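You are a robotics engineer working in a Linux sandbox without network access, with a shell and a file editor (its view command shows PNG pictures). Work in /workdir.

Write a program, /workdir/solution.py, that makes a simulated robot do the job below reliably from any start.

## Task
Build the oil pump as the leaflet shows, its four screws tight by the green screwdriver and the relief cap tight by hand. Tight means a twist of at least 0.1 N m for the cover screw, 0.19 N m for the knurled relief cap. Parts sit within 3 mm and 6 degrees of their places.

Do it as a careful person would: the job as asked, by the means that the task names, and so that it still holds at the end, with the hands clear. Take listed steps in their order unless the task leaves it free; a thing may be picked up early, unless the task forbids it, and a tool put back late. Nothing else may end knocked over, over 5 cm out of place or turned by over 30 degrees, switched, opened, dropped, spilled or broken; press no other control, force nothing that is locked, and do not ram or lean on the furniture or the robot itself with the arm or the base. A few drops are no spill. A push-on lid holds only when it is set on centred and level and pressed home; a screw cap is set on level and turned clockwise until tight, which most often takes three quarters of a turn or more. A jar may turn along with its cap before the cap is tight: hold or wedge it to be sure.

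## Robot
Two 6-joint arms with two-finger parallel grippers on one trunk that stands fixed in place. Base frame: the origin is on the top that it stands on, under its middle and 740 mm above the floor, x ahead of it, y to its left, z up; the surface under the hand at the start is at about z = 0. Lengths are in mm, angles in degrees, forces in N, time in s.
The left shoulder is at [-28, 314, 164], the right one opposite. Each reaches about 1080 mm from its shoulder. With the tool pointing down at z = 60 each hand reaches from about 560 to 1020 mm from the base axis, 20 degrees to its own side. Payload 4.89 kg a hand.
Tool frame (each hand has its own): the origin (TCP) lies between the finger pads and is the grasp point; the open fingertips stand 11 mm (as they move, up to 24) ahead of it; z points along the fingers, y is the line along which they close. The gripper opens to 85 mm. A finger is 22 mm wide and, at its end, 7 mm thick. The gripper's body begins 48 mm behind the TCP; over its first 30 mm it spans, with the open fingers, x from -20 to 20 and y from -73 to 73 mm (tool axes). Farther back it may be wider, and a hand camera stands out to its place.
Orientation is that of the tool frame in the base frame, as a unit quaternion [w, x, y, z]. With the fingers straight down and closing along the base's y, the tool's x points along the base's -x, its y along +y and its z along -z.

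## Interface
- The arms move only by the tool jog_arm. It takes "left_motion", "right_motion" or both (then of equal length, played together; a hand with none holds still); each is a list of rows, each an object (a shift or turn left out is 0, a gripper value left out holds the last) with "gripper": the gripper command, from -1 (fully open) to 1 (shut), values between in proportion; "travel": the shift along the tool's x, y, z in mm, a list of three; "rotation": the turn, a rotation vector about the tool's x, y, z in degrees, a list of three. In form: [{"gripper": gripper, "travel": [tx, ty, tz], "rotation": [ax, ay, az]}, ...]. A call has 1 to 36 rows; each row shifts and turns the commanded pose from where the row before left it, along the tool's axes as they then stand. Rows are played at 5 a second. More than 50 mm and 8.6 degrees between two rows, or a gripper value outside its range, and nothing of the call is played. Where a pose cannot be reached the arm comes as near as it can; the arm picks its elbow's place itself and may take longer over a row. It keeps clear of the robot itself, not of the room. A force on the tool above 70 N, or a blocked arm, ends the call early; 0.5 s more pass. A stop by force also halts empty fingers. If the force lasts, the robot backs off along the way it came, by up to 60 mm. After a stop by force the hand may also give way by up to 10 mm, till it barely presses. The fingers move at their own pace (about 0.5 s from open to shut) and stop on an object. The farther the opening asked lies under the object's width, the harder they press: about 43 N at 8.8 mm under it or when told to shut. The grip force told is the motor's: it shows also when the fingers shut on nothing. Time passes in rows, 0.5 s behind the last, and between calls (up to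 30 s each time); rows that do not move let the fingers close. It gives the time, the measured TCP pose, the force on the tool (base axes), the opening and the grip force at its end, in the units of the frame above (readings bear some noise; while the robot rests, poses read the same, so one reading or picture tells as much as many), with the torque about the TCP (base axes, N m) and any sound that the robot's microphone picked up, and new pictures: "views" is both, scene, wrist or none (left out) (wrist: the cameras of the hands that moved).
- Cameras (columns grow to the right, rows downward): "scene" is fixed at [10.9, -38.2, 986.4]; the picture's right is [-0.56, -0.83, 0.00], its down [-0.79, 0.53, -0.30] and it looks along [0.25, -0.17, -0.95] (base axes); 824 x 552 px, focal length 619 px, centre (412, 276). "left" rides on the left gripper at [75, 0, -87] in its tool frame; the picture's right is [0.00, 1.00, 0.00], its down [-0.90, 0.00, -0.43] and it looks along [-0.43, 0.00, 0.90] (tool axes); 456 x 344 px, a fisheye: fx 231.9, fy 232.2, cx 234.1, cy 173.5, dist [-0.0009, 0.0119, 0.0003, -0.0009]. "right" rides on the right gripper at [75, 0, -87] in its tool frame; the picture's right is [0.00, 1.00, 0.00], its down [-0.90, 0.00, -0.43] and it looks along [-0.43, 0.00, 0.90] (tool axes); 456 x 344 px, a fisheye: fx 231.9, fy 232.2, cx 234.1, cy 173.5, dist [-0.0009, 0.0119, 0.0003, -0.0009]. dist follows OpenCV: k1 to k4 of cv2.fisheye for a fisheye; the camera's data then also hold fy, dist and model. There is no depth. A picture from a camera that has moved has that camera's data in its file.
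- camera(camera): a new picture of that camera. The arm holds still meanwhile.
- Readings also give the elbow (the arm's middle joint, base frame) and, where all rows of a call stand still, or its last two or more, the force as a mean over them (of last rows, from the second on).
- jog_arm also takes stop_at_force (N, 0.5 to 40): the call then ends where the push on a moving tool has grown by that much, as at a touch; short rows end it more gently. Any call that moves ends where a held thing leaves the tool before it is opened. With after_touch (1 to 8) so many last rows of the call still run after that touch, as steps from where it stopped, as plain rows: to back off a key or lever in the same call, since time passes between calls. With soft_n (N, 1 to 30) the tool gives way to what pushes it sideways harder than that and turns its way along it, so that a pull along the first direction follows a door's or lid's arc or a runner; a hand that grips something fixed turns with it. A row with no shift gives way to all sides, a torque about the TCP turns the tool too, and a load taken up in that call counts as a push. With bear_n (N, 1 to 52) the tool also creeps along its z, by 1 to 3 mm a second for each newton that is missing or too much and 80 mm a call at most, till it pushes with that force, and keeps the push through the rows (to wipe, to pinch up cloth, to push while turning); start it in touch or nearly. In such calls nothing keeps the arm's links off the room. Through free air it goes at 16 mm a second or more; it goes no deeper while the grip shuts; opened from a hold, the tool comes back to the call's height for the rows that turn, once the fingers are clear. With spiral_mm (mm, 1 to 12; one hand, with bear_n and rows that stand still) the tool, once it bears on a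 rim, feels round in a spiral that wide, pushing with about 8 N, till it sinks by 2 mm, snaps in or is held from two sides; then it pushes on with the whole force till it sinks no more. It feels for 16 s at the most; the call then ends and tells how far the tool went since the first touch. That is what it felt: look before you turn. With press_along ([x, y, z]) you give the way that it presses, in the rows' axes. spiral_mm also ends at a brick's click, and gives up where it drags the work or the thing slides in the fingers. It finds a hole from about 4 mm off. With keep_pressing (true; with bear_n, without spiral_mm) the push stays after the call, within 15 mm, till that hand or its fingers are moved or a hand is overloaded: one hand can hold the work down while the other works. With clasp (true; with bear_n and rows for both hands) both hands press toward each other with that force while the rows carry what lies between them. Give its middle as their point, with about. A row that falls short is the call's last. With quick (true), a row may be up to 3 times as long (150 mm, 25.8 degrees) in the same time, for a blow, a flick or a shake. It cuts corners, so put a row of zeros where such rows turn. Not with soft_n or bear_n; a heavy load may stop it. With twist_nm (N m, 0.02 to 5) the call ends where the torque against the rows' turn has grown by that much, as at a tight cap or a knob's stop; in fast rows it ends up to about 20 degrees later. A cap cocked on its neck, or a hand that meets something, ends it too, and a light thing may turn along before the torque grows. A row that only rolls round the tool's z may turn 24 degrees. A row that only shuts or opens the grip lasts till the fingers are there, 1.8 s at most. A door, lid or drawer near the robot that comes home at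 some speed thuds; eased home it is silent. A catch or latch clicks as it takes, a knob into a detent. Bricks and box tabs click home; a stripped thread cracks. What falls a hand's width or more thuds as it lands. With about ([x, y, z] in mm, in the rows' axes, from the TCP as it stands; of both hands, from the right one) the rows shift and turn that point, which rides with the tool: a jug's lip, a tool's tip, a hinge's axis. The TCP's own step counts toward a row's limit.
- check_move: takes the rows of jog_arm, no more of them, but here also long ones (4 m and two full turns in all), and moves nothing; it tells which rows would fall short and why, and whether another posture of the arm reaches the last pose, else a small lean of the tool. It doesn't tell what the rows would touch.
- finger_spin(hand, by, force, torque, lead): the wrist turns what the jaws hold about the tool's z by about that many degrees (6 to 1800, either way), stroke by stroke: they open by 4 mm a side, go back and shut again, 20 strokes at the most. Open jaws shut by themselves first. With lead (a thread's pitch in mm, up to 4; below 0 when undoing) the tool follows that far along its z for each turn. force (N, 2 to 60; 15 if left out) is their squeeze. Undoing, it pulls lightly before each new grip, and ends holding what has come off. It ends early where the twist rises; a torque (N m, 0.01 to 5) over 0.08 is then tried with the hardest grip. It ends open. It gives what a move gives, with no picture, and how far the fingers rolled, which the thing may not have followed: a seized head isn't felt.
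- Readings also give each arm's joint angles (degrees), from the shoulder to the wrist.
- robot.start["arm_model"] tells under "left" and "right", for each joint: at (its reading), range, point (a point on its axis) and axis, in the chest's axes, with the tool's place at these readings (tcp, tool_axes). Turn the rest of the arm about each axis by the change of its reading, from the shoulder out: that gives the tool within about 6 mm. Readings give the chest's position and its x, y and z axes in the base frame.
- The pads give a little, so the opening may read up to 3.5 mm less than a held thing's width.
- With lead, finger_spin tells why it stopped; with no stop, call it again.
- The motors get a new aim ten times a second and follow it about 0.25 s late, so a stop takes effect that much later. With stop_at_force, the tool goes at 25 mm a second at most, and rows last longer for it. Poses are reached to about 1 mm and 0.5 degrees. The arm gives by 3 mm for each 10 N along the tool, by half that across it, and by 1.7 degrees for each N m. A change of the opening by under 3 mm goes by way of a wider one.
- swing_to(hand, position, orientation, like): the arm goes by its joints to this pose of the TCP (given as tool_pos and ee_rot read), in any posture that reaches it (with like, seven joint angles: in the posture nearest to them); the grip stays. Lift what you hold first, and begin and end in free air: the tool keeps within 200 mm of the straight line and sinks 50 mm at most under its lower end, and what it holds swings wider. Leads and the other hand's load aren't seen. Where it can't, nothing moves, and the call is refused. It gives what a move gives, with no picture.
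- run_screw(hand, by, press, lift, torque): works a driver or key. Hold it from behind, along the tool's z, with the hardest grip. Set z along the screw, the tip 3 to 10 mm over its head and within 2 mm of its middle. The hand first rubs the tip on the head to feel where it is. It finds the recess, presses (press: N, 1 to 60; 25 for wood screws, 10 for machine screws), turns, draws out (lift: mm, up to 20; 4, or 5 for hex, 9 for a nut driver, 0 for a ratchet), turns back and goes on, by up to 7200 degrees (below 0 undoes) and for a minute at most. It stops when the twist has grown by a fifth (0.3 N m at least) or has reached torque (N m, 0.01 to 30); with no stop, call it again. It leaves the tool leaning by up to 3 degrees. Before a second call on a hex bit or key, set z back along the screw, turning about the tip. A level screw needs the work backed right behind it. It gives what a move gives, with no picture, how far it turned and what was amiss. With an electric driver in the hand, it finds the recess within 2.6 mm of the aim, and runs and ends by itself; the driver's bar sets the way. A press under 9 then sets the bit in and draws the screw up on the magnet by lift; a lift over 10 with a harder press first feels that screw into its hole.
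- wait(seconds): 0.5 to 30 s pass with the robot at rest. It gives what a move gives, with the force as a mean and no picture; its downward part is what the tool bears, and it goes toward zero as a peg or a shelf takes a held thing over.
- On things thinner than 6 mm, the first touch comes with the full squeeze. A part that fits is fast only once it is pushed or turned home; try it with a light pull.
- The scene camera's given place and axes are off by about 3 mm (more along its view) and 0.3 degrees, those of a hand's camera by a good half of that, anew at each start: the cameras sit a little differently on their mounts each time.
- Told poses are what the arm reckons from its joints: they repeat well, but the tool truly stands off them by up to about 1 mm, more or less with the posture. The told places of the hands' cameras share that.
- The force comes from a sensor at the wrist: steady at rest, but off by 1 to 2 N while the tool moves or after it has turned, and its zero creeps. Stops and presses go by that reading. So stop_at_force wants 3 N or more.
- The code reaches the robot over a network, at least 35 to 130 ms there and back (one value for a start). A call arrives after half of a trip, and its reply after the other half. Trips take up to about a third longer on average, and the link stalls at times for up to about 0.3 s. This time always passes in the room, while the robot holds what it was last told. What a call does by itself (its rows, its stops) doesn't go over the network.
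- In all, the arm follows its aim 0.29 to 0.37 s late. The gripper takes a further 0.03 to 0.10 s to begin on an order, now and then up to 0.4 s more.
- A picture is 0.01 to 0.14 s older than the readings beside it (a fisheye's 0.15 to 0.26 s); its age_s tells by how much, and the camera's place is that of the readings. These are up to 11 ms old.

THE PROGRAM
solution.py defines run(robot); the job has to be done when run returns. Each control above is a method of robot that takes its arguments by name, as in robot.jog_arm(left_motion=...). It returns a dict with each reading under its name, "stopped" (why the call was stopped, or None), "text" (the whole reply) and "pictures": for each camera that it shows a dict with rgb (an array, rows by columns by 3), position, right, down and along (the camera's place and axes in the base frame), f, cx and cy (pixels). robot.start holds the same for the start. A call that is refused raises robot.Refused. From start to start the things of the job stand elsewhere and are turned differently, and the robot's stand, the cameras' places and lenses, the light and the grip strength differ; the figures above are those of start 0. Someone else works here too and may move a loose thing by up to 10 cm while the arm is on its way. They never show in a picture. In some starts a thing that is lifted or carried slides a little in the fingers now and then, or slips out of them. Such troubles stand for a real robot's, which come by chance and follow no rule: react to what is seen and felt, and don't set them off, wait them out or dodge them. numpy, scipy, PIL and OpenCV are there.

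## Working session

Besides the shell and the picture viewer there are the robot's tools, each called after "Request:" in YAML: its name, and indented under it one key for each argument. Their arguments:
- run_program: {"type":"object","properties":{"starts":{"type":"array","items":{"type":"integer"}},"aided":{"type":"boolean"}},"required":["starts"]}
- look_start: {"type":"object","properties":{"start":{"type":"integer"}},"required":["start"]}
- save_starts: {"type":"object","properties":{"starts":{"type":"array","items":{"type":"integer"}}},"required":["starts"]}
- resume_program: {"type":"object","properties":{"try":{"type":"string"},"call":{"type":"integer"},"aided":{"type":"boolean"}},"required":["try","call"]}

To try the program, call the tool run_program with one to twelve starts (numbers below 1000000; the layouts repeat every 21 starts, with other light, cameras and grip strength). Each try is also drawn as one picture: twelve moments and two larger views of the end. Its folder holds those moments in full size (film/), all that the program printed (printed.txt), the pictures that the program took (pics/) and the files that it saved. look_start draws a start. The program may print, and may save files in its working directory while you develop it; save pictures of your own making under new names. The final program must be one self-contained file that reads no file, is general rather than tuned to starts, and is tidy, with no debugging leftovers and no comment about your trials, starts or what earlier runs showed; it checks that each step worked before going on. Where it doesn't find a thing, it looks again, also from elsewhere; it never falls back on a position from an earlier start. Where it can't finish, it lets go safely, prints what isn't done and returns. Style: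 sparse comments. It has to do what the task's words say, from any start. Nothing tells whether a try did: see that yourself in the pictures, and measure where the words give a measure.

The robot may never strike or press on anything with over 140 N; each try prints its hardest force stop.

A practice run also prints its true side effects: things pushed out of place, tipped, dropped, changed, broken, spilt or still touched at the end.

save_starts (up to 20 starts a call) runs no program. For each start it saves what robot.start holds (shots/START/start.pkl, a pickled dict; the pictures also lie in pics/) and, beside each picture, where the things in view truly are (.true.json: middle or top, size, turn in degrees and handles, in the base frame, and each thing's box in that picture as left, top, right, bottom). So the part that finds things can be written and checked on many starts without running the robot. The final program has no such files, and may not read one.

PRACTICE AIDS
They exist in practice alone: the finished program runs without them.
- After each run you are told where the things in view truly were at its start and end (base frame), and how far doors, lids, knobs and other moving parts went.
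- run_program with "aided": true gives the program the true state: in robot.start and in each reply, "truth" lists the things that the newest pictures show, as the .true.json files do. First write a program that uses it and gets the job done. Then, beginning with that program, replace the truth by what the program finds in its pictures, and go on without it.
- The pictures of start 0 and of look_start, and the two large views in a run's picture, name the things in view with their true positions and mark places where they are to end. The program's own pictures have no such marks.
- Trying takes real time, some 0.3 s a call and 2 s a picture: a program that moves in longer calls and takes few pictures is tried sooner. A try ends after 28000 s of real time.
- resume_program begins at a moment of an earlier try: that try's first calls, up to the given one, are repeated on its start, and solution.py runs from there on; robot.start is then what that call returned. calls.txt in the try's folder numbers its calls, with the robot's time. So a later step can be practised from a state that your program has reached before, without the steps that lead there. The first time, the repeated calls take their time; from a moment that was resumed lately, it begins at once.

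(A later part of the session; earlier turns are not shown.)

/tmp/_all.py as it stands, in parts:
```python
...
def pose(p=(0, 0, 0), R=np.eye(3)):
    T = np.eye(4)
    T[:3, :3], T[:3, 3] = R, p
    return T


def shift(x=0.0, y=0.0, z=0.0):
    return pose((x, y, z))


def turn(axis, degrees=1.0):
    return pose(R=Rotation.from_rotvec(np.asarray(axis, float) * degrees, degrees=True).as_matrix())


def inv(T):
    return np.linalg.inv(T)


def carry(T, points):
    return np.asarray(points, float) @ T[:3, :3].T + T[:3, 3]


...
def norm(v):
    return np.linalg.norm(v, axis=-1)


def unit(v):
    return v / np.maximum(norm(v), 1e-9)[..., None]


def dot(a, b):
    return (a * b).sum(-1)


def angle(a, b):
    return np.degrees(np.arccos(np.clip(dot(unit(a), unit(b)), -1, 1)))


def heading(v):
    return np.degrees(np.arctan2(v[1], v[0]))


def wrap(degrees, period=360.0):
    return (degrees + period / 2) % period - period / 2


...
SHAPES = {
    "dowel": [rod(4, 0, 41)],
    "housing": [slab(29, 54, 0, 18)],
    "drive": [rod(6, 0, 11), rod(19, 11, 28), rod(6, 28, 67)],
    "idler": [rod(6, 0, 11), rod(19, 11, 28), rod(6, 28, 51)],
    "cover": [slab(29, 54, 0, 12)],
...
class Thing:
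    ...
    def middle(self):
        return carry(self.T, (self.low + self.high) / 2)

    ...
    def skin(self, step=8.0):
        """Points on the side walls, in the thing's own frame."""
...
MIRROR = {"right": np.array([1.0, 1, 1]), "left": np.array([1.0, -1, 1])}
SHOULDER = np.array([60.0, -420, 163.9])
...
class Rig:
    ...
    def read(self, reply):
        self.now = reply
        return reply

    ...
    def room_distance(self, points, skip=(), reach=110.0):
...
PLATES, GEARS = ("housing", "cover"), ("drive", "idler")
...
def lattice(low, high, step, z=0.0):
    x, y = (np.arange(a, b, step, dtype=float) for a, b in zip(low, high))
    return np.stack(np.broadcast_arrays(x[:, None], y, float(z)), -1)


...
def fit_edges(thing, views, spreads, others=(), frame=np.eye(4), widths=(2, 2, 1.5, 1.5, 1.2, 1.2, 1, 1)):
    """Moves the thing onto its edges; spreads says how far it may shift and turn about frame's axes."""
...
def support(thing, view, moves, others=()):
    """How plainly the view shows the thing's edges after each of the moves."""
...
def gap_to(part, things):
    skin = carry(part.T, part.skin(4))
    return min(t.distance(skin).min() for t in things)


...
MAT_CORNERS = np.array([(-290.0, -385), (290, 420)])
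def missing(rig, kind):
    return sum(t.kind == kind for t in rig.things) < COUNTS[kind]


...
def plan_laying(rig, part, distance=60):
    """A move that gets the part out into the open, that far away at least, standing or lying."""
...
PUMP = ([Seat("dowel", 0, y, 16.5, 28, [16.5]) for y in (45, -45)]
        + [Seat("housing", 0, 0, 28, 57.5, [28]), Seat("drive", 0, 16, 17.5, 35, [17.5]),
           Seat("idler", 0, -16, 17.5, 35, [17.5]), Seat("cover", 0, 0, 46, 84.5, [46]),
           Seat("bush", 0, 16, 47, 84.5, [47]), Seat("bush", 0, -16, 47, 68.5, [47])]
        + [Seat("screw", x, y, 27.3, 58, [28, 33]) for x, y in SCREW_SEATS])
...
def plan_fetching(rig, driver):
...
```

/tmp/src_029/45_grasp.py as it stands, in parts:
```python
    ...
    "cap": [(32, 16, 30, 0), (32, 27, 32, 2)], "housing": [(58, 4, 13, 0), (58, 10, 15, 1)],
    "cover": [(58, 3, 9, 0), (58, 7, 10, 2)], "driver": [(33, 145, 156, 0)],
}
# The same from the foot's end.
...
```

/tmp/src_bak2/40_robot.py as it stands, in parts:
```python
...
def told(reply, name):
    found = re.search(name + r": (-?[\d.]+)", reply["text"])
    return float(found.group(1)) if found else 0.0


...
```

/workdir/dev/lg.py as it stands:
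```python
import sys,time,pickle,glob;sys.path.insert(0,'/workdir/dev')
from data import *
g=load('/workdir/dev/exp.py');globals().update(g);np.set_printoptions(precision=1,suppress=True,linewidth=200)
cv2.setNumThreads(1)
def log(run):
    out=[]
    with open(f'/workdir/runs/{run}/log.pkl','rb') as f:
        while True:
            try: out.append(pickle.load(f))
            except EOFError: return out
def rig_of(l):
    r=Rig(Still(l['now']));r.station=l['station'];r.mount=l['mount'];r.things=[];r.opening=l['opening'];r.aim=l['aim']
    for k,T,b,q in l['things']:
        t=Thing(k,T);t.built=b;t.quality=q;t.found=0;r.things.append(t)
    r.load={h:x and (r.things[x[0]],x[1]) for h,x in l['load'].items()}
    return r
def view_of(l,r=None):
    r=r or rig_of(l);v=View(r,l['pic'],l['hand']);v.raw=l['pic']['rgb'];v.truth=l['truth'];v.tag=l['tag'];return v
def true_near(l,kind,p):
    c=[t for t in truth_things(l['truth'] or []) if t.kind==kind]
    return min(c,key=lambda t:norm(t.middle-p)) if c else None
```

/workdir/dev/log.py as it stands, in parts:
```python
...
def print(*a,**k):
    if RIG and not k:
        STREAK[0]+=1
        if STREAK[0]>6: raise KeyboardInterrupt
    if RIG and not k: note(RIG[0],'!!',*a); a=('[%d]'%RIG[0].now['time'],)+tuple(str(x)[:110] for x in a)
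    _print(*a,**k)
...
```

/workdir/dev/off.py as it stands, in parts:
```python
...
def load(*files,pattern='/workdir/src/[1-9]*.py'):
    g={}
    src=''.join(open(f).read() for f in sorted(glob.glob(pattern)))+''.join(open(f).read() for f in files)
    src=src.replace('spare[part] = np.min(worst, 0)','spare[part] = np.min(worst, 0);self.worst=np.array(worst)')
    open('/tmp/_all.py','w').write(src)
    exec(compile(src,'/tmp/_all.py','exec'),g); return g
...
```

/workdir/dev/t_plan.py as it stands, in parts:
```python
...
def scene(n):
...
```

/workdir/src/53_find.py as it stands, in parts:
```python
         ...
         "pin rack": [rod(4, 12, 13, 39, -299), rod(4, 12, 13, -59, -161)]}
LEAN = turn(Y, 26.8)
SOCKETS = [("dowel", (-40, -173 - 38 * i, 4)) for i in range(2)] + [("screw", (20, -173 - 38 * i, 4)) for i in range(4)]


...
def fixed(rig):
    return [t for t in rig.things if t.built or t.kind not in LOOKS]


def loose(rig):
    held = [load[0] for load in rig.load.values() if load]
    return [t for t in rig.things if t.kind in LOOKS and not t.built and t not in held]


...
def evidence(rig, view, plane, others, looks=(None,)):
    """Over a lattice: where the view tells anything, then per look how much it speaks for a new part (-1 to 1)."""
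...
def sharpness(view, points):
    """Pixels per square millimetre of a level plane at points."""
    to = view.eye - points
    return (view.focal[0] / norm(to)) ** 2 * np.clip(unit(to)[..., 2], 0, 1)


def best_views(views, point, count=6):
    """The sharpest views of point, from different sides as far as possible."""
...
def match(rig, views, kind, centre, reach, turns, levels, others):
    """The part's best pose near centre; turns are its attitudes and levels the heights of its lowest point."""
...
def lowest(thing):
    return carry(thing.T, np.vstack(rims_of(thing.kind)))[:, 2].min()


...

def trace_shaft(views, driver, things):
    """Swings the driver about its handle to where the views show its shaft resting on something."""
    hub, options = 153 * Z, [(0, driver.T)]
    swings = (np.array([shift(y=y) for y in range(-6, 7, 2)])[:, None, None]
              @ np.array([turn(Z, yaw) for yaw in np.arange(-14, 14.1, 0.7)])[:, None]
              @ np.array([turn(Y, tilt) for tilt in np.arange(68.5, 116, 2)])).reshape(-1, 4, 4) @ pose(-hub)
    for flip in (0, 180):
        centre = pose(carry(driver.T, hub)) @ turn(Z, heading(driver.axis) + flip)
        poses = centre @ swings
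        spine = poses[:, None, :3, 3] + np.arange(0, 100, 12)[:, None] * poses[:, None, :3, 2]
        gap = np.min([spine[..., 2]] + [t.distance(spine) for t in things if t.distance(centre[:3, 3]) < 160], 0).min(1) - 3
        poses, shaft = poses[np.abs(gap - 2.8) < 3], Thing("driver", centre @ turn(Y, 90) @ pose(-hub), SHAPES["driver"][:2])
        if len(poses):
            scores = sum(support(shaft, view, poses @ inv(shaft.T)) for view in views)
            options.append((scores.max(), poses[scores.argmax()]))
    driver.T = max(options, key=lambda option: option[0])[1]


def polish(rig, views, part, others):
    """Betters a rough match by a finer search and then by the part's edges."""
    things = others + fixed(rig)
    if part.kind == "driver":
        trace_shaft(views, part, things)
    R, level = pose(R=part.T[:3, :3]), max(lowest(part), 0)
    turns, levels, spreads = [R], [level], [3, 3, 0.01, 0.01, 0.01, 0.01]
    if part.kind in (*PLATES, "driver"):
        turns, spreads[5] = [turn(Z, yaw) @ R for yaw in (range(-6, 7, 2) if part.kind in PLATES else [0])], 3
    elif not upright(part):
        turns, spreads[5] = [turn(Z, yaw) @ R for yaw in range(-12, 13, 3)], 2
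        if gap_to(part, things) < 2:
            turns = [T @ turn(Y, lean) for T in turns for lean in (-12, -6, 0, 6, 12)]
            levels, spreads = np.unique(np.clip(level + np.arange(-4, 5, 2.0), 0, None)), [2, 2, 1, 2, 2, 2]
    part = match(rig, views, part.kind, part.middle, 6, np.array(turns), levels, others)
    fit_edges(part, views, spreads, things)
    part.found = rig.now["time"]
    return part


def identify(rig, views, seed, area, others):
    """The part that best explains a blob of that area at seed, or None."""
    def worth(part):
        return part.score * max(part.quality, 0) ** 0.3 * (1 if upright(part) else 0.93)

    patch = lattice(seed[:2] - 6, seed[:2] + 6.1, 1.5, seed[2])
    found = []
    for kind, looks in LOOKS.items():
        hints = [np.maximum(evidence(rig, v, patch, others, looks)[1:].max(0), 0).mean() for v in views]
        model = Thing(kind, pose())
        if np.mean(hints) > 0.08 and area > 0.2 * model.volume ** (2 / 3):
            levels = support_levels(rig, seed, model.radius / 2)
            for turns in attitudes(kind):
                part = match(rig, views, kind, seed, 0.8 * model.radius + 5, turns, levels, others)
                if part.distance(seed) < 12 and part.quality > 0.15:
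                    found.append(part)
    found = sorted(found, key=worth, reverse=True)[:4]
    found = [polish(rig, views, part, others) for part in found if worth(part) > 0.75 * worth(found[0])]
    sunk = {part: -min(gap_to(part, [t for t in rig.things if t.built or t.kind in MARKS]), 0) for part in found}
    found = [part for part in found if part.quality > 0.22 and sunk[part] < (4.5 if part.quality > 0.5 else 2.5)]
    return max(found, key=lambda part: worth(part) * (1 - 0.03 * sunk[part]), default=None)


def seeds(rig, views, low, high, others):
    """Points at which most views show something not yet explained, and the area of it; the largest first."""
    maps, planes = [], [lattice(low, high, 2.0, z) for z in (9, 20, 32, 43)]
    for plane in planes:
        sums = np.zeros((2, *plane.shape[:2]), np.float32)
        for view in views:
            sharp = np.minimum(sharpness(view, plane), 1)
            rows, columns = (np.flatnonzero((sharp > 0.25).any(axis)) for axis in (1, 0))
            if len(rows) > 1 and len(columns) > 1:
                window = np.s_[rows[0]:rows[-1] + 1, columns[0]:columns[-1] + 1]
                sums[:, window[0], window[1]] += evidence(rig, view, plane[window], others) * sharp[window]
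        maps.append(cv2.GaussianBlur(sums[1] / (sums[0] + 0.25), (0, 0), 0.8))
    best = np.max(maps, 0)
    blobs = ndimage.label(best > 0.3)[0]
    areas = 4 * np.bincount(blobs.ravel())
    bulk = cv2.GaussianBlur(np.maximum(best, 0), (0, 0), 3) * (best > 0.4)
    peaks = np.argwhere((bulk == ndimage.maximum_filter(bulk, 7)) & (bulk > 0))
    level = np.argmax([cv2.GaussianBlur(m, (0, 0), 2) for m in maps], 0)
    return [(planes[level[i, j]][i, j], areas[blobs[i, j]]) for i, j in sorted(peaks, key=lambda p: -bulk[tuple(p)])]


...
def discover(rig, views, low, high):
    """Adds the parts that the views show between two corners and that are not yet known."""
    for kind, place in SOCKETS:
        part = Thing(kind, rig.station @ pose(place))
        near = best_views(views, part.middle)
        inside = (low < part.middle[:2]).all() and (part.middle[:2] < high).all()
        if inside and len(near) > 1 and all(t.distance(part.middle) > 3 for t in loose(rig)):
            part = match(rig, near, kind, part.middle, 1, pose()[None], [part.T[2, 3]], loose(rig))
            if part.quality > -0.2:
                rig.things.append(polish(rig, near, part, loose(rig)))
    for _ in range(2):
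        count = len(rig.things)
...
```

```bash
cd /workdir; export OMP_NUM_THREADS=1; python3 - <<'E'
p='src/53_find.py';s=open(p).read()
a=s.index("def trace_shaft");b=s.index("def polish")
s=s[:a]+s[b:]
s=s.replace("""    things = others + fixed(rig)
    if part.kind == "driver":
        trace_shaft(views, part, things)
    R, level = pose(R=part.T[:3, :3]), max(lowest(part), 0)
    turns, levels, spreads = [R], [level], [3, 3, 0.01, 0.01, 0.01, 0.01]
    if part.kind in (*PLATES, "driver"):
        turns, spreads[5] = [turn(Z, yaw) @ R for yaw in (range(-6, 7, 2) if part.kind in PLATES else [0])], 3
""","""    R, level, things = pose(R=part.T[:3, :3]), lowest(part), others + fixed(rig)
    turns, levels, spreads = [R], [level], [3, 3, 0.01, 0.01, 0.01, 0.01]
    if part.kind in PLATES:
        turns, spreads[5] = [turn(Z, yaw) @ R for yaw in range(-6, 7, 2)], 3
""")
s=s.replace("""        if np.mean(hints) > 0.08 and area""","""        if kind != "driver" and np.mean(hints) > 0.08 and area""")
a=s.index("def seeds");b=s.index("    best = np.max(maps, 0)")
s=s[:a]+'''def votes(rig, views, plane, others, look=None):
    """Over a lattice: how far the views agree that something not yet explained is there (-1 to 1)."""
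    sums = np.zeros((2, *plane.shape[:2]), np.float32)
    for view in views:
        sharp = np.minimum(sharpness(view, plane), 1)
        rows, columns = (np.flatnonzero((sharp > 0.25).any(axis)) for axis in (1, 0))
        if len(rows) > 1 and len(columns) > 1:
            window = np.s_[rows[0]:rows[-1] + 1, columns[0]:columns[-1] + 1]
            sums[:, window[0], window[1]] += evidence(rig, view, plane[window], others, [look]) * sharp[window]
    return sums[1] / (sums[0] + 0.25)


def trace_driver(rig, views, collar, butt):
    """The driver whose handle runs between these points, swung to where the views show its shaft."""
    hub, things = pose((collar + butt) / 2) @ turn(Z, heading(butt - collar)), loose(rig) + fixed(rig)
    tilt, grip = angle(butt - collar, Z), shift(z=-155)
    shaft = Thing("driver", hub @ turn(Y, tilt) @ grip, SHAPES["driver"][:3])
    near = list(dict.fromkeys(best_views(views, hub[:3, 3], 4) + best_views(views, shaft.middle, 4)))
    poses = (hub @ np.array([shift(y=y) for y in (-2.5, 0, 2.5)])[:, None, None]
             @ np.array([turn(Z, yaw) for yaw in np.arange(-9, 9.1, 0.7)])[:, None]
             @ np.array([turn(Y, tilt + a) for a in range(-16, 17, 2)]) @ grip).reshape(-1, 4, 4)
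    scores = sum((support(shaft, view, poses @ inv(shaft.T)) for view in near), 0.05 * np.minimum(poses[:, 2, 3], 0))
    driver = Thing("driver", poses[scores.argmax()])
    fit_edges(driver, near, [3, 3, 3, 2, 2, 2], things, widths=(4, 3, 3, 2, 2, 1.5, 1.5, 1.2))
    seen = match(rig, near, "driver", driver.middle, 0, pose(R=driver.T[:3, :3])[None], [lowest(driver)], loose(rig))
    driver.quality, driver.found = seen.quality, rig.now["time"]
    return scores.max(), driver


def find_driver(rig, views, low, high):
    """The driver as a list of one or none, found by the two green ends of its handle."""
    planes = np.array([lattice(low, high, 4.0, z) for z in range(6, 95, 8)])
    green = np.maximum([votes(rig, views, plane, loose(rig), ("green",)) for plane in planes], 0)
    blurred = ndimage.gaussian_filter(green, (0.8, 1.5, 1.5), mode="constant")
    peaks = (blurred == ndimage.maximum_filter(blurred, 7)) & (blurred > 0.12)
    spots = []
    for peak in planes[peaks][np.argsort(-blurred[peaks])[:5]]:
        weight = green * np.exp(-0.5 * (norm(planes - peak) / 13) ** 2)
        spots.append(np.tensordot(weight, planes, 3) / weight.sum())
    traced = [trace_driver(rig, views, a, b) for a, b in itertools.permutations(spots, 2) if abs(norm(a - b) - 80) < 16]
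    return [driver for _, driver in sorted(traced, key=lambda t: t[0] + t[1].quality) if driver.quality > 0.15][-1:]


def seeds(rig, views, low, high, others):
    """Points at which most views show something not yet explained, and the area of it; the largest first."""
    planes = [lattice(low, high, 2.0, z) for z in (9, 20, 32, 43)]
    maps = [cv2.GaussianBlur(votes(rig, views, plane, others), (0, 0), 0.8) for plane in planes]
'''+s[b:]
s=s.replace("""    for kind, place in SOCKETS:
        part = Thing""","""    if missing(rig, "driver"):
        rig.things += find_driver(rig, views, low - 100, high + 100)
    for kind, place in SOCKETS:
        part = Thing""")
open(p,'w').write(s)
E
cat > /tmp/t6.py <<'E'
import sys;sys.path.insert(0,'/workdir/dev')
from lg import *
ot=g['trace_driver']
def tr_(*a):
    r=ot(*a)
    if V: print('      ',a[2],a[3],'%.2f q %.2f'%(r[0],r[1].quality))
    return r
g['trace_driver']=tr_
V=sys.argv[1]=='v'
for run in sys.argv[2:]:
    L=log(run);groups=[]
    for i,l in enumerate(L):
        t='survey' if 'survey' in l['tag'] else 'search' if 'search' in l['tag'] else None
        if t:
            if groups and groups[-1][1][-1]==i-1 and groups[-1][0]==t and len(L[i-1]['things'])==len(l['things']) and not(t=='survey' and len(groups[-1][1])>20 and norm(np.array(l['pic']['position'])-L[groups[-1][1][0]]['pic']['position'])<150): groups[-1][1].append(i)
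            else: groups.append((t,[i]))
    for t,sel in groups[:6]:
        ls=[L[i] for i in sel];r=rig_of(ls[-1])
        if any(r.load.values()): continue
        nxt=rig_of(L[min(sel[-1]+1,len(L)-1)]);r.station=nxt.station;r.mount=nxt.mount;r.things=[t for t in fixed(nxt) if not t.built]+[t for t in r.things if t.built]
        tr=[t for l in ls for t in l['truth'] or [] if 'screwdriver' in t['name']]
        vs=[view_of(l) for l in ls]
        for v in vs: v.T=v.told@r.mount[v.hand]
        t0=time.time();d=find_driver(r,vs,*(MAT_CORNERS+r.station[:2,3]))
        if tr: best=max(sharpness(v,np.array(tr[-1]['handles'][0])) for v in vs)
        if not d and (not tr or best<.3): continue
        print(run,t,sel[0],len(sel),'%.0fs'%(time.time()-t0),end=' ')
        if not d: print('NONE',tr[-1]['centre'],'%.2f'%best);continue
        d=d[0]
        if not tr: print('FALSE',d.middle);continue
        ax=unit(np.array(tr[-1]['handles'][0])-tr[-1]['centre'])
        e=d.middle-tr[-1]['centre']
        print('along %.1f'%dot(e,ax),e-dot(e,ax)*ax,'yaw %.1f tilt %.1f true %.1f'%(wrap(heading(d.axis)-tr[-1]['yaw']-180),angle(d.axis,Z),angle(ax,Z)),'q %.2f low %.1f sharp %.2f'%(d.quality,lowest(d),best),flush=True)
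E
python3 /tmp/t6.py v 029_start14 029_start9
```

```text
       [ 384.6 -799.8   16.2] [ 384.5 -716.5   26.6] 1.34 q 0.65
       [ 384.5 -716.5   26.6] [ 384.6 -799.8   16.2] 0.22 q 0.49
029_start14 survey 8 31 11s along 2.5 [-0.4  0.  -4.5] yaw -0.4 tilt 85.6 true 90.0 q 0.65 low -3.3 sharp 0.99
029_start14 search 44 3 1s NONE [385.0, -813.0, 15.0] 0.64
029_start14 search 48 8 2s NONE [385.0, -813.0, 15.0] 0.51
       [ 371.  -671.1   44.5] [ 340.8 -596.7   84.8] 0.12 q -0.39
       [ 396.7 -556.4   90.6] [ 340.8 -596.7   84.8] 0.10 q -0.90
       [ 340.8 -596.7   84.8] [ 371.  -671.1   44.5] 0.14 q -0.22
       [ 340.8 -596.7   84.8] [ 396.7 -556.4   90.6] 0.12 q -0.86
       [ 404.6 -320.3   20.9] [ 415.  -272.    90.7] -2.00 q -0.54
       [ 415.  -272.    90.7] [ 404.6 -320.3   20.9] 0.14 q -0.56
       [ 415.  -272.    90.7] [ 375.8 -336.    75.7] 0.13 q -0.69
       [ 375.8 -336.    75.7] [ 415.  -272.    90.7] 0.23 q -0.80
       [ 375.8 -336.    75.7] [ 451.1 -297.9   45.4] 0.24 q -0.64
       [ 451.1 -297.9   45.4] [ 375.8 -336.    75.7] 0.06 q -0.70
029_start14 search 96 6 5s NONE [392.0, -324.0, 15.0] 0.71
       [ 453.8 -376.6   19.3] [ 461.8 -294.4   21.8] 1.31 q 0.60
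       [ 461.8 -294.4   21.8] [ 453.8 -376.6   19.3] 0.15 q 0.20
029_start9 survey 8 27 10s along 1.8 [ 0.5 -0.  -5.9] yaw 0.2 tilt 85.2 true 90.0 q 0.60 low -4.5 sharp 1.42
       [ 389.6 -414.6   21. ] [ 349.  -343.8   33.8] 0.48 q 0.64
       [ 349.  -343.8   33.8] [ 389.6 -414.6   21. ] 0.18 q 0.41
029_start9 search 67 5 3s along 2.7 [-3.  -1.7 -1.9] yaw -2.6 tilt 82.2 true 84.9 q 0.64 low -1.4 sharp 1.26
       [ 449.6 -372.8   15.8] [ 484.9 -363.9   79. ] -2.87 q -0.67
       [ 449.6 -372.8   15.8] [ 459.6 -291.1   29.5] 0.55 q 0.64
       [ 449.6 -372.8   15.8] [ 493.3 -309.    69.1] -0.20 q -0.35
       [ 484.9 -363.9   79. ] [ 449.6 -372.8   15.8] 0.13 q -0.69
       [ 484.9 -363.9   79. ] [ 459.6 -291.1   29.5] 0.14 q -0.41
       [ 459.6 -291.1   29.5] [ 449.6 -372.8   15.8] 0.09 q 0.40
       [ 459.6 -291.1   29.5] [ 484.9 -363.9   79. ] 0.01 q -0.28
       [ 493.3 -309.    69.1] [ 449.6 -372.8   15.8] 0.10 q -0.42
029_start9 search 162 3 5s along 3.2 [-1.2  0.2 -3. ] yaw 0.4 tilt 85.1 true 90.0 q 0.64 low -1.5 sharp 1.34
```

```bash
cd /workdir; export OMP_NUM_THREADS=1; python3 - <<'E'
p='src/53_find.py';s=open(p).read()
a=s.index("def trace_driver");b=s.index("def find_driver")
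s=s[:a]+'''def trace_driver(rig, views, collar, butt):
    """The driver whose handle runs between these points, at rest where the views show its shaft."""
    hub, tilt = pose((collar + butt) / 2) @ turn(Z, heading(butt - collar)), angle(butt - collar, Z)
    shaft = Thing("driver", hub @ turn(Y, tilt) @ shift(z=-155), SHAPES["driver"][:3])
    near = list(dict.fromkeys(best_views(views, hub[:3, 3], 4) + best_views(views, shaft.middle, 4)))
    poses = (hub @ np.array([shift(0, y, z) for y in (-2.5, 0, 2.5) for z in range(-15, 10, 2)])[:, None, None]
             @ np.array([turn(Z, yaw) for yaw in np.arange(-9, 9.1, 0.7)])[:, None]
             @ np.array([turn(Y, tilt + a) for a in np.arange(-18, 18.1, 1.5)]) @ shift(z=-155)).reshape(-1, 4, 4)
    gaps = rig.room_distance(poses[:, None, :3, 3] + DRIVER_SPINE[:, :1] * poses[:, None, :3, 2]) - DRIVER_SPINE[:, 1]
    unrest = np.abs(gaps[:, :-3].min(1)) + np.abs(gaps[:, -3:].min(1))
    calm = np.argsort(unrest)[:900]
    scores = sum((support(shaft, view, poses[calm] @ inv(shaft.T)) for view in near), -0.06 * unrest[calm])
    driver = Thing("driver", poses[calm[scores.argmax()]])
    fit_edges(driver, near, [3, 3, 0.01, 0.01, 0.01, 2], rig.things, widths=(4, 3, 3, 2, 2, 1.5, 1.5, 1.2))
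    seen = match(rig, near, "driver", driver.middle, 0, pose(R=driver.T[:3, :3])[None], [lowest(driver)], loose(rig))
    driver.quality, driver.found = seen.quality, rig.now["time"]
    return scores.max() + driver.quality, driver


'''+s[b:]
s=s.replace("sorted(traced, key=lambda t: t[0] + t[1].quality) if driver.quality > 0.15]","sorted(traced, key=lambda t: t[0]) if driver.quality > 0.2]")
s=s.replace("LEAN = turn(Y, 26.8)\n","LEAN = turn(Y, 26.8)\nDRIVER_SPINE = np.array([(z, 3) for z in range(0, 100, 15)] + [(116, 12.5), (140, 14.7), (160, 15.7), (180, 15), (194, 13)])\n")
open(p,'w').write(s)
E
sed -i 's/groups\[:6\]/groups[:12]/' /tmp/t6.py
(python3 /tmp/t6.py n 029_start14 029_start9 028_start5 029_start5 > /tmp/o1.txt 2>&1 &  python3 /tmp/t6.py n 027_start4 029_start{0,10,11,12,15,16,17,18,19} > /tmp/o2.txt 2>&1; wait); cat /tmp/o1.txt /tmp/o2.txt
```

```text
029_start14 survey 8 31 11s along 3.0 [-0.   0.  -2.4] yaw -0.2 tilt 85.9 true 90.0 q 0.64 low -1.3 sharp 0.99
029_start14 search 44 3 1s NONE [385.0, -813.0, 15.0] 0.64
029_start14 search 48 8 2s NONE [385.0, -813.0, 15.0] 0.51
029_start14 search 96 6 9s NONE [392.0, -324.0, 15.0] 0.71
029_start14 survey 102 28 10s along 2.3 [-0.   0.4 -3.8] yaw 1.3 tilt 86.1 true 90.0 q 0.53 low -2.7 sharp 0.97
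029_start14 search 171 6 5s along 0.1 [-3.2 -1.  -3.4] yaw 2.4 tilt 80.4 true 80.8 q 0.56 low -0.4 sharp 1.04
029_start14 survey 177 28 14s along 0.5 [-3.4 -0.9 -2.4] yaw 2.7 tilt 79.7 true 80.8 q 0.53 low -0.4 sharp 0.82
029_start14 survey 205 29 11s along -1.2 [-3.6 -1.  -2.9] yaw 2.9 tilt 79.9 true 80.8 q 0.51 low -0.9 sharp 1.27
029_start14 survey 234 26 8s along -0.6 [-3.  -0.7 -1.3] yaw 2.3 tilt 80.1 true 80.8 q 0.44 low 0.2 sharp 1.27
029_start9 survey 8 27 8s along 2.2 [ 0.4 -0.  -3.8] yaw 0.1 tilt 85.3 true 90.0 q 0.59 low -2.4 sharp 1.42
029_start9 search 67 5 5s along 1.3 [-3.1 -1.6 -4.2] yaw -3.0 tilt 84.0 true 84.9 q 0.65 low -0.6 sharp 1.26
029_start9 search 162 3 8s along 3.1 [-0.9  0.1 -3.9] yaw 0.2 tilt 85.0 true 90.0 q 0.66 low -2.4 sharp 1.34
028_start5 survey 8 32 7s along 1.5 [-1.5  0.3 -2.8] yaw 0.1 tilt 86.0 true 90.0 q 0.60 low -1.8 sharp 1.15
028_start5 search 69 3 1s NONE [450.0, -720.0, 15.0] 0.35
028_start5 search 102 6 5s along 2.5 [-1.  -2.6  1.9] yaw -3.3 tilt 92.0 true 89.0 q 0.46 low -0.7 sharp 1.18
029_start5 survey 8 31 9s along 1.4 [-1.2  0.2 -2.5] yaw 0.2 tilt 86.5 true 90.0 q 0.60 low -1.6 sharp 1.14
029_start5 search 134 3 4s along 2.7 [-1.1  0.2 -2.4] yaw -0.8 tilt 85.6 true 90.0 q 0.64 low -1.1 sharp 1.33
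029_start5 search 140 4 1s NONE [453.0, -718.0, 15.0] 0.40
027_start4 survey 8 29 10s along 3.6 [ 0.8 -0.  -2.8] yaw -0.3 tilt 85.9 true 90.0 q 0.61 low -1.7 sharp 1.04
027_start4 search 82 4 5s along 3.2 [-0.4  0.5 -3.3] yaw 0.3 tilt 90.5 true 93.0 q 0.63 low -1.8 sharp 1.07
027_start4 survey 86 31 14s along 2.7 [-0.5  0.7 -3. ] yaw 0.5 tilt 90.7 true 93.0 q 0.60 low -1.8 sharp 1.59
027_start4 survey 117 30 12s along 3.2 [-0.7  1.  -3.5] yaw 0.2 tilt 89.9 true 93.0 q 0.54 low -1.3 sharp 0.88
027_start4 survey 147 30 13s along 3.2 [-0.8  1.1 -3.6] yaw 0.2 tilt 89.9 true 93.0 q 0.55 low -1.3 sharp 0.88
027_start4 survey 177 30 12s along 3.2 [-0.6  0.8 -3.5] yaw 0.5 tilt 89.9 true 93.0 q 0.55 low -1.3 sharp 0.88
027_start4 survey 207 30 11s along 3.1 [-0.7  0.9 -3.4] yaw 0.4 tilt 90.0 true 93.0 q 0.54 low -1.3 sharp 0.88
027_start4 survey 237 31 13s along 3.1 [-0.6  0.7 -4.2] yaw 0.1 tilt 89.1 true 93.0 q 0.63 low -1.7 sharp 1.61
027_start4 survey 268 30 9s along 3.1 [-0.7  0.9 -3.5] yaw 0.3 tilt 90.0 true 93.0 q 0.54 low -1.4 sharp 0.88
029_start0 survey 8 28 9s along 2.3 [-0.1 -0.  -4.2] yaw -0.4 tilt 85.8 true 90.0 q 0.67 low -3.0 sharp 1.21
029_start0 search 99 3 3s along 2.7 [-0.2 -0.  -3.4] yaw -0.4 tilt 86.9 true 90.0 q 0.63 low -2.7 sharp 1.36
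029_start10 survey 8 28 11s along 1.4 [ 0.4  0.  -4.8] yaw -0.6 tilt 86.3 true 90.0 q 0.66 low -3.8 sharp 1.16
029_start10 survey 51 28 9s along 2.6 [ 0.1  0.  -4.4] yaw -0.5 tilt 86.2 true 90.0 q 0.59 low -3.4 sharp 1.72
029_start10 survey 79 30 9s along 1.5 [ 0.5  0.  -5.3] yaw -0.6 tilt 85.4 true 90.0 q 0.60 low -4.0 sharp 1.74
029_start10 survey 109 30 8s along 1.2 [ 0.6  0.  -5. ] yaw -0.5 tilt 86.1 true 90.0 q 0.66 low -3.9 sharp 1.16
029_start10 survey 139 30 9s along 1.2 [ 0.5  0.  -3.1] yaw -0.7 tilt 86.1 true 90.0 q 0.62 low -2.0 sharp 1.17
029_start10 survey 169 30 8s along 1.2 [ 0.6  0.  -4.9] yaw -0.6 tilt 86.2 true 90.0 q 0.65 low -4.0 sharp 1.16
029_start10 survey 199 30 9s along 1.2 [ 0.7  0.  -5. ] yaw -0.6 tilt 86.1 true 90.0 q 0.65 low -4.0 sharp 1.17
029_start10 survey 229 29 9s along 1.3 [ 0.7  0.  -5. ] yaw -0.5 tilt 86.1 true 90.0 q 0.65 low -3.9 sharp 1.17
029_start11 survey 8 28 9s along 2.1 [ 0.4  0.  -3.3] yaw 0.1 tilt 85.5 true 90.0 q 0.56 low -2.0 sharp 1.75
029_start11 search 102 3 4s along 2.0 [ 0.8  0.  -3.6] yaw -0.1 tilt 86.8 true 90.0 q 0.62 low -2.9 sharp 1.37
029_start12 survey 8 31 8s along 2.4 [ 0.6  0.  -4.9] yaw 0.2 tilt 85.5 true 90.0 q 0.59 low -3.6 sharp 1.04
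029_start12 search 144 3 5s along 1.7 [ 0.4  0.  -3.3] yaw -0.4 tilt 86.5 true 90.0 q 0.62 low -2.4 sharp 1.39
029_start12 search 149 3 1s NONE [465.0, -632.0, 15.0] 0.43
029_start12 search 153 4 1s NONE [465.0, -632.0, 15.0] 0.83
029_start12 search 159 3 5s along 2.0 [ 0.9  0.  -4.6] yaw 0.3 tilt 85.6 true 90.0 q 0.60 low -3.3 sharp 1.22
029_start15 survey 8 26 9s along 2.5 [-0.9 -0.  -4.9] yaw -0.6 tilt 85.6 true 90.0 q 0.65 low -3.6 sharp 1.21
029_start15 search 53 3 8s along 2.4 [-1.1 -0.1 -3.6] yaw -0.5 tilt 86.8 true 90.0 q 0.64 low -2.8 sharp 1.35
029_start15 search 104 3 6s along 2.5 [-1.5 -0.1 -3.7] yaw -0.1 tilt 86.9 true 90.0 q 0.62 low -3.0 sharp 1.40
029_start16 survey 8 29 9s along 2.5 [ 0.7 -0.1 -3.6] yaw 0.1 tilt 86.7 true 90.0 q 0.61 low -2.9 sharp 1.19
029_start16 search 96 3 3s along 1.6 [-0.1  0.  -3.9] yaw -0.4 tilt 86.0 true 90.0 q 0.62 low -2.8 sharp 1.40
029_start17 survey 8 32 8s along 0.6 [ 0.3  0.1 -4. ] yaw 0.3 tilt 85.0 true 90.0 q 0.59 low -2.5 sharp 1.44
029_start17 search 50 3 5s along 1.4 [ 0.1  0.  -4.4] yaw 0.1 tilt 85.2 true 90.0 q 0.64 low -3.0 sharp 1.49
029_start17 search 61 3 1s NONE [455.0, -730.0, 15.0] 0.40
029_start17 search 116 3 10s along 1.9 [ 0.7  0.2 -3.5] yaw -0.5 tilt 86.6 true 90.0 q 0.64 low -2.6 sharp 1.38
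029_start18 survey 8 31 10s along 2.0 [-0.6 -0.  -3.5] yaw -0.5 tilt 87.3 true 90.0 q 0.63 low -3.0 sharp 1.46
029_start18 search 109 3 11s along 1.5 [-0.7  0.  -4.4] yaw 0.0 tilt 85.3 true 90.0 q 0.60 low -3.0 sharp 1.32
029_start18 search 114 3 1s NONE [381.0, -689.0, 15.0] 0.61
029_start19 survey 8 30 14s along 1.2 [-1.2 -0.2 -2.4] yaw 0.1 tilt 86.2 true 90.0 q 0.60 low -1.5 sharp 1.14
029_start19 search 115 3 8s along 2.0 [ 0.1  0.  -4.9] yaw -0.1 tilt 85.1 true 90.0 q 0.63 low -3.3 sharp 1.34
```

```bash
cd /workdir; export OMP_NUM_THREADS=1; python3 - <<'E'
p='src/45_grasp.py';s=open(p).read()
s=s.replace('''"cover": [(58, 3, 9, 0), (58, 7, 10, 2)], "driver": [(33, 145, 156, 0)],''','''"cover": [(58, 3, 9, 0), (58, 7, 10, 2)],
    "driver": [(33, 145, 156, 0), (25, 103, 114, 2), (6, 71, 82, 5), (6, 29, 40, 8)],''')
open(p,'w').write(s)
E
cat dev/t_plan.py | head -40; cat > /tmp/t7.py <<'E'
"planner stress: fallen things anywhere"
import sys;sys.path.insert(0,'/workdir/dev')
from dry import *
rng=np.random.default_rng(int(sys.argv[1]))
def settle(r,d,p,yaw):
    best=None
    for tilt in np.arange(60,120,1.5):
        T=pose(p)@turn(Z,yaw)@turn(Y,tilt)@shift(z=-140)
        zs=np.arange(8,110,1.)
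        pts=T[:3,3]+DRIVER_SPINE[:,:1]*T[:3,2]+zs[:,None,None]*Z
        ok=(r.room_distance(pts,[d])-DRIVER_SPINE[:,1]).min(1)>0
        bad=np.flatnonzero(~ok);i=bad[-1]+1 if len(bad) else 0
        if i<len(zs) and (best is None or zs[i]<best[0]): best=(zs[i],shift(z=zs[i])@T)
    return best and best[1]
res=collections.Counter()
for i in range(int(sys.argv[2])):
    n=int(rng.choice([0,5,8,12,14,16,18,9]));r=scene(n)
    d=next(t for t in r.things if t.kind=='driver');r.driver_home=d.T
    for s in PUMP:
        t=next((t for t in loose(r) if t.kind==s.kind),None)
        if t is None: t=Thing(s.kind,pose());r.things.append(t)
        t.T=r.station@shift(s.x,s.y,s.z);t.built=True
    while True:
        a=rng.uniform(0,360);p=np.array([280,-300,0])+rng.uniform(60,260)*carry(turn(Z,a),X)
        T=settle(r,d,p,a+rng.normal(0,50))
        if T is None: continue
        d.T=T;pts=carry(d.T,d.skin(6))
        if min(norm((pts-SHOULDER*m)[:,:2]).min() for m in MIRROR.values())>76 and carry(inv(r.station),pts)[:,0].min()>-300 and d.middle[2]<45 and gap_to(d,[t for t in loose(r) if t is not d]+[t for t in r.things if t.kind in('leaflet','neighbour','trunk')])>3: break
    t0=time.time();m=plan_fetching(r,d);how='fetch'
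    if not m: m=plan_laying(r,d);how='lay w%d %s c%.0f'%(m.width,m.hand,m.cost) if m else 'NONE'
    res[how[:7]]+=1
    if how!='fetch': print(n,how,carry(d.T,153*Z),carry(inv(r.station),carry(d.T,153*Z)),int(heading(d.axis)),int(angle(d.axis,Z)),'%.0fs'%(time.time()-t0),flush=True)
print(res)
E
(timeout 500 python3 /tmp/t7.py 1 50 > /tmp/o1.txt 2>&1 &  timeout 500 python3 /tmp/t7.py 2 50 > /tmp/o2.txt 2>&1; wait); cat /tmp/o1.txt /tmp/o2.txt
```

```text
import sys;sys.path.insert(0,'/workdir/dev')
from vt import *
A={**{n:(300,-187) for n in (0,1,3,6,7,9,10,11,13,15,19)},**{n:(300,-487) for n in(2,4,5,17)},8:(300,-587),**ST}
SEQ=[('dowel',(0,45,16.5),16.5),('dowel',(0,-45,16.5),16.5),('housing',(0,0,28),30),('drive',(0,16,17.5),17.5),('idler',(0,-16,17.5),17.5),('cover',(0,0,46),47.5),('bush',(0,16,47),47),('bush',(0,-16,47),47)]+[('screw',(*xy,27.3),28) for xy in SCREW_SEATS]+[('piston',(0,-92,22),46),('spring',(0,-92,44),44),('cap',(0,-92,44.5),44.5)]
def scene(n):
    f=Fake(n);r=Rig(f);r.station=shift(*A[n])
    r.things+=[Thing(k,r.station) for k in('base','gear rack','pin rack','neighbour')]
    L=LEAF.get(n,(321,-20));r.things+=[Thing('leaflet',r.station@shift(L[0]-96.5,L[1])@LEAN),Thing('leaflet',r.station@shift(227.5,525)@LEAN)]
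    if n in SETS: r.things+=[Thing(k,shift(*(A[n]-cal[n][0][:2,3]))@T) for k,T in pickle.load(open(f'/workdir/v/found{n}.pkl','rb'))]
    else:
        r.things+=truth_things(f.start['truth'])
        if not any(t.kind=='driver' for t in r.things): r.things.append(Thing('driver',r.station@shift(140,-340,3)@turn(Z,90)@turn(Y,86.5)))
    return r
if __name__=='__main__':
  for n in map(int,sys.argv[1:]):
    r=scene(n);out=[];t0=time.time()
    for kind,xyz,rel in SEQ:
        c=[t for t in loose(r) if t.kind==kind]
        if not c: continue
        ms=[(plan_move(r,t,[r.station@shift(*xyz[:2],rel)]),t) for t in c]
        m,t=min(ms,key=lambda m:m[0].cost if m[0] else 999)
        if m is None or m.cost>2.6 : out.append('%s%s %s'%(kind,'' if upright(t) else '(%d)'%angle(t.axis,Z),'NONE' if m is None else '%s c%.1f w%d/%d p%d'%(m.hand[0],m.cost,m.width,m.opening,angle(m.place[1][:3,2],-Z))))
        t.T=r.station@shift(*xyz);t.built=True
    print(n,round(time.time()-t0),out,flush=True)
12 lay w33 right c9 [ 366.1 -340.1   16.7] [66.1 46.9 16.7] -82 91 4s
0 lay w33 left c5 [ 429.4 -172.3   26.3] [129.4  14.7  26.3] 22 106 1s
18 NONE [  57.8 -309.7   16.3] [-192.2  127.3   16.3] 158 88 4s
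14 lay w6 left c18 [ 179.7 -504.1   17.7] [-70.3  82.9  17.7] -154 91 4s
18 lay w33 right c7 [ 323.1 -398.8   22.3] [73.1 38.2 22.3] -27 101 3s
16 lay w33 right c7 [ 148.7 -245.4   16.7] [-101.3  241.6   16.7] 111 91 4s
0 lay w33 right c8 [ 256.8 -168.4   65.3] [-43.2  18.6  65.3] 76 65 13s
5 lay w33 left c6 [ 463.4 -404.2   16.7] [163.4  82.8  16.7] -29 91 3s
14 lay w33 right c6 [ 164.8 -291.    16. ] [-85.2 296.   16. ] 173 85 2s
0 lay w33 left c8 [ 304.  -476.    33.7] [   4.  -289.    33.7] -69 82 2s
0 lay w33 right c4 [ 182.6 -218.1   16. ] [-117.4  -31.1   16. ] 91 85 1s
9 lay w33 right c7 [ 198.7 -220.6   16. ] [-101.3  -33.6   16. ] 82 85 6s
14 lay w33 left c7 [ 473.2 -321.7   16. ] [223.2 265.3  16. ] 35 85 3s
12 lay w33 right c6 [ 147.1 -320.7   16.7] [-152.9   66.3   16.7] -160 91 2s
9 lay w33 right c8 [ 289.9 -453.9   32.4] [ -10.1 -266.9   32.4] -24 79 4s
9 lay w33 right c6 [ 182.1 -407.5   18. ] [-117.9 -220.5   18. ] -124 94 1s
12 lay w33 right c5 [ 164.8 -250.4   16. ] [-135.2  136.6   16. ] 25 85 2s
0 lay w6 right c12 [ 350.1 -212.2   19.4] [ 50.1 -25.2  19.4] 101 84 11s
14 lay w33 right c7 [ 379.3 -330.2   16. ] [129.3 256.8  16. ] -14 85 4s
5 lay w6 left c17 [ 122.  -329.3   16. ] [-178.   157.7   16. ] 156 85 4s
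8 lay w33 right c8 [ 323.2 -487.4   24.7] [23.2 99.6 24.7] -174 82 4s
16 lay w33 left c7 [ 281.9 -179.5   16. ] [ 31.9 307.5  16. ] 14 85 2s
8 lay w6 right c18 [ 256.4 -492.    16. ] [-43.6  95.   16. ] -170 85 5s
12 lay w33 left c6 [  92.4 -206.8   16. ] [-207.6  180.2   16. ] 137 85 2s
0 lay w33 left c9 [ 229.3 -245.2   16. ] [-70.7 -58.2  16. ] 101 89 5s
5 lay w33 left c6 [ 137.2 -216.1   16.7] [-162.8  270.9   16.7] 153 91 3s
0 lay w33 left c7 [ 358.2 -516.2   18. ] [  58.2 -329.2   18. ] -83 94 3s
Counter({'fetch': 23, 'lay w33': 22, 'lay w6 ': 4, 'NONE': 1})
18 lay w33 left c9 [ 183.9 -335.7   26.3] [-66.1 101.3  26.3] -174 88 5s
8 lay w33 left c10 [ 202.6 -437.    21. ] [-97.4 150.   21. ] -124 99 3s
9 lay w33 right c5 [ 211.5 -431.    20.6] [ -88.5 -244.    20.6] -158 96 1s
9 lay w25 right c10 [ 178.3 -158.6   26.3] [-121.7   28.4   26.3] 141 106 11s
18 lay w25 right c10 [ 400.2 -461.7   16.3] [150.2 -24.7  16.3] -40 88 11s
14 lay w33 right c7 [ 176.8 -302.    21.6] [-73.2 285.   21.6] 94 100 4s
14 lay w33 left c7 [ 232.9 -457.2   32. ] [-17.1 129.8  32. ] -99 85 3s
0 lay w33 left c7 [ 362.6 -420.    24.6] [  62.6 -233.    24.6] -9 96 3s
14 NONE [  19.7 -306.5   16. ] [-230.3  280.5   16. ] -179 85 4s
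18 lay w33 left c6 [ 331.8 -122.8   16.7] [ 81.8 314.2  16.7] 52 91 3s
0 lay w33 left c6 [ 484.4 -430.9   16. ] [ 184.4 -243.9   16. ] 10 89 3s
0 lay w33 right c6 [  59.3 -231.8   16. ] [-240.7  -44.8   16. ] -159 85 5s
0 lay w33 left c7 [ 227.8 -401.1   28. ] [ -72.2 -214.1   28. ] -108 85 3s
14 lay w33 right c5 [ 243.3 -379.    32. ] [ -6.7 208.   32. ] -153 85 2s
9 NONE [ 129.8 -515.7   16. ] [-170.2 -328.7   16. ] -110 85 2s
12 lay w33 left c6 [ 469.3 -412.4   20. ] [169.3 -25.4  20. ] -24 99 2s
0 lay w33 right c6 [ 217.9 -209.7   16. ] [-82.1 -22.7  16. ] 98 89 4s
8 lay w6 left c20 [ 166.9 -423.6   16. ] [-133.1  163.4   16. ] -88 85 3s
8 lay w33 right c5 [ 203.9 -379.4   23. ] [-96.1 207.6  23. ] 167 99 1s
14 lay w33 right c5 [ 264.1 -405.4   32. ] [ 14.1 181.6  32. ] -132 85 1s
8 lay w33 right c6 [ 289.9 -444.5   32. ] [-10.1 142.5  32. ] -66 85 2s
0 NONE [ 309.3 -528.5   16. ] [   9.3 -341.5   16. ] -158 85 2s
18 lay w33 left c7 [ 172.6 -253.7   32. ] [-77.4 183.3  32. ] 145 85 5s
8 lay w33 right c7 [  78.6 -234.3   16. ] [-221.4  352.7   16. ] -159 85 5s
Counter({'fetch': 26, 'lay w33': 18, 'NONE': 3, 'lay w25': 2, 'lay w6 ': 1})
```

```bash
cd /workdir; for s in 18 0 14 12 5 9; do echo "== $s"; grep -n -B4 -A3 "!! setback" runs/029_start$s/trace.txt | grep -v "work\|GAUGED\|sighted\|SCREW\|station" | awk -F'[\\[ ]' '$2<1200' | cut -c1-250 | head -42; done
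```

```text
== 18
71-[652 p53 c326] TAKE bush [  2.4 292.8  10.4] tilt 0 right cost 5.0 w25/41 pitch 23 to [  0. -16.  47.] 0
72-[669 p54 c332]   there True true-belief [ 0.4 -0.   0. ] tilt 0
73-[695 p57 c349] searched [  2.8 292.7  10.4] 45 []
74-[730 p63 c368] searched [  2.8 292.7  10.4] 130 [('bush', [65.0, 307.0, 10.0], 0, 0.5)]
75:[730 p63 c368] !! setback: the fingers did not shut on the bush
76-[730 p63 c368] TAKE bush [ 65.  306.5  10.4] tilt 0 right cost 4.8 w25/41 pitch 23 to [  0. -16.  47.] 0
77-[741 p64 c373]   there True true-belief [0.1 0.2 0. ] tilt 0
78-[748 p64 c376]   gap 25.9 off [0.3 0.  0.1]
== 0
55-[522 p51 c289] TAKE cover [155.7  64.6   6.7] tilt 0 right cost 1.5 w58/74 pitch 0 to [-0.  0. 46.] 0
56-[536 p52 c295]   there True true-belief [-0.  -1.2  0. ] tilt 0
57-[541 p52 c297]   sink tool [155.8  65.5  27.6] row 9: touch
58-[559 p55 c310] searched [156.1  64.6   6.7] 45 [('drive', [106.0, 19.0, 19.0], 90, 0.9), ('cover', [105.0, 5.0, 7.0], 0, 0.79)]
59:[559 p55 c310] !! setback: the fingers met something beside the cover
60-[567 p55 c312] TAKE cover [105.4   5.1   6.7] tilt 0 right cost 1.3 w58/74 pitch 0 to [-0.  0. 46.] 0
61-[573 p56 c317]   there True true-belief [-0.4 -0.5  0. ] tilt 0
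62-[579 p56 c320]   gap 58.0 off [ 0.3  0.  -0.1]
== 14
24-[353 p43 c187] DONE dowel
25-[353 p43 c187] TAKE housing [-106.8  -44.7    9.1] tilt 0 right cost 3.1 w58/74 pitch 11 to [-0. -0. 28.] 0
26-[361 p44 c193]   there True true-belief [ 0.2 -0.6  0. ] tilt 0
27-[389 p47 c209] searched [-106.7  -45.1    9.1] 45 [('housing', [-154.0, 32.0, 9.0], 0, 0.84)]
28:[389 p47 c209] !! setback: the fingers did not shut on the housing
29-[392 p47 c211] TAKE housing [-154.4   31.8    9.1] tilt 0 right cost 6.2 w58/74 pitch 35 to [-0. -0. 28.] 0
30-[409 p48 c216]   there True true-belief [-0.6 -0.3  0. ] tilt 0
31-[417 p48 c219]   gap 58.1 off [-0.3  0.   0.1]
32:[420 p48 c221] !! setback: a straight move ended early: stopped in row 6 (right hand): the held thing left the tool; the commanded pose is now the measured one
33-[462 p56 c248] searched [-154.8   31.5   87.1] 130 [('housing', [-157.0, 19.0, 9.0], 0, 0.89)]
34-[462 p56 c248] TAKE housing [-157.3   19.     9.1] tilt 0 right cost 12.4 w58/67 pitch 24 to [-190.   -80.     0.1] 0
35-[488 p57 c253]   there True true-belief [-0.1 -0.6  0. ] tilt 0
--
--
--
--
== 12
147-[1113 p86 c595]   sink [19.8 42.6 67.3] row 13: touch
--
--
--
== 5
--
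--
--
== 9
33-[388 p41 c200] DONE housing
34-[388 p41 c200] TAKE drive [-191.    71.6   34. ] tilt 0 left cost 0.8 w12/28 pitch 0 to [ 0.  16.  17.5] 0
35-[400 p42 c206]   there True true-belief [-0.4  0.4  0.5] tilt 0
36-[406 p42 c209]   gap 12.0 off [-1.   0.  -0.1]
37:[409 p42 c211] !! setback: a straight move ended early: stopped in row 6 (left hand): the held thing left the tool; the commanded pose is now the measured one
38-[447 p48 c232] searched [-191.2   71.5  106.5] 130 [('bush', [-93.0, 73.0, 11.0], 0, 0.68), ('drive', [-190.0, 71.0, 34.0], 0, 0.63), ('spring', [-145.0, 7.0, 14.0], 0, 0.62)]
39-[447 p48 c232] TAKE drive [-190.    71.1   34. ] tilt 0 left cost 2.8 w12/28 pitch 0 to [ 0.  16.  17.5] 0
40-[472 p49 c240]   there True true-belief [-0.6  1.   0.5] tilt 0
--
125-[887 p66 c474] DONE screw
126-[887 p66 c474] TAKE driver [ 152.9 -199.4   14.7] tilt 86 right cost 0.0 w33/50 pitch 90 to False False
127-[893 p67 c479]   there True true-belief [-0.3 -2.5  0.9] tilt 0
128-[900 p67 c482]   gap 33.6 off [-0.3  0.   0.8]
129:[906 p67 c486] !! setback: stopped on the way: stopped in row 8 (right hand): the held thing left the tool; the commanded pose is now the measured one
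130-[928 p72 c502] searched [ 107.  -179.4  145. ] 130 [('driver', [94.0, -235.0, 15.0], 86, 0.63), ('piston', [97.0, -198.0, 12.0], 0, 0.72)]
131-[928 p72 c502] TAKE driver [  94.3 -235.    14.7] tilt 86 right cost 0.0 w33/50 pitch 90 to False False
132-[942 p73 c507]   there True true-belief [3.4 0.2 2.9] tilt 53
--
144-[1040 p80 c558]   sink [19.  42.9 67.3] row 14: touch
147:[1138 p80 c563] !! setback: the screw is not known to be tight: the bit has found no recess
--
--
--
--
--
```

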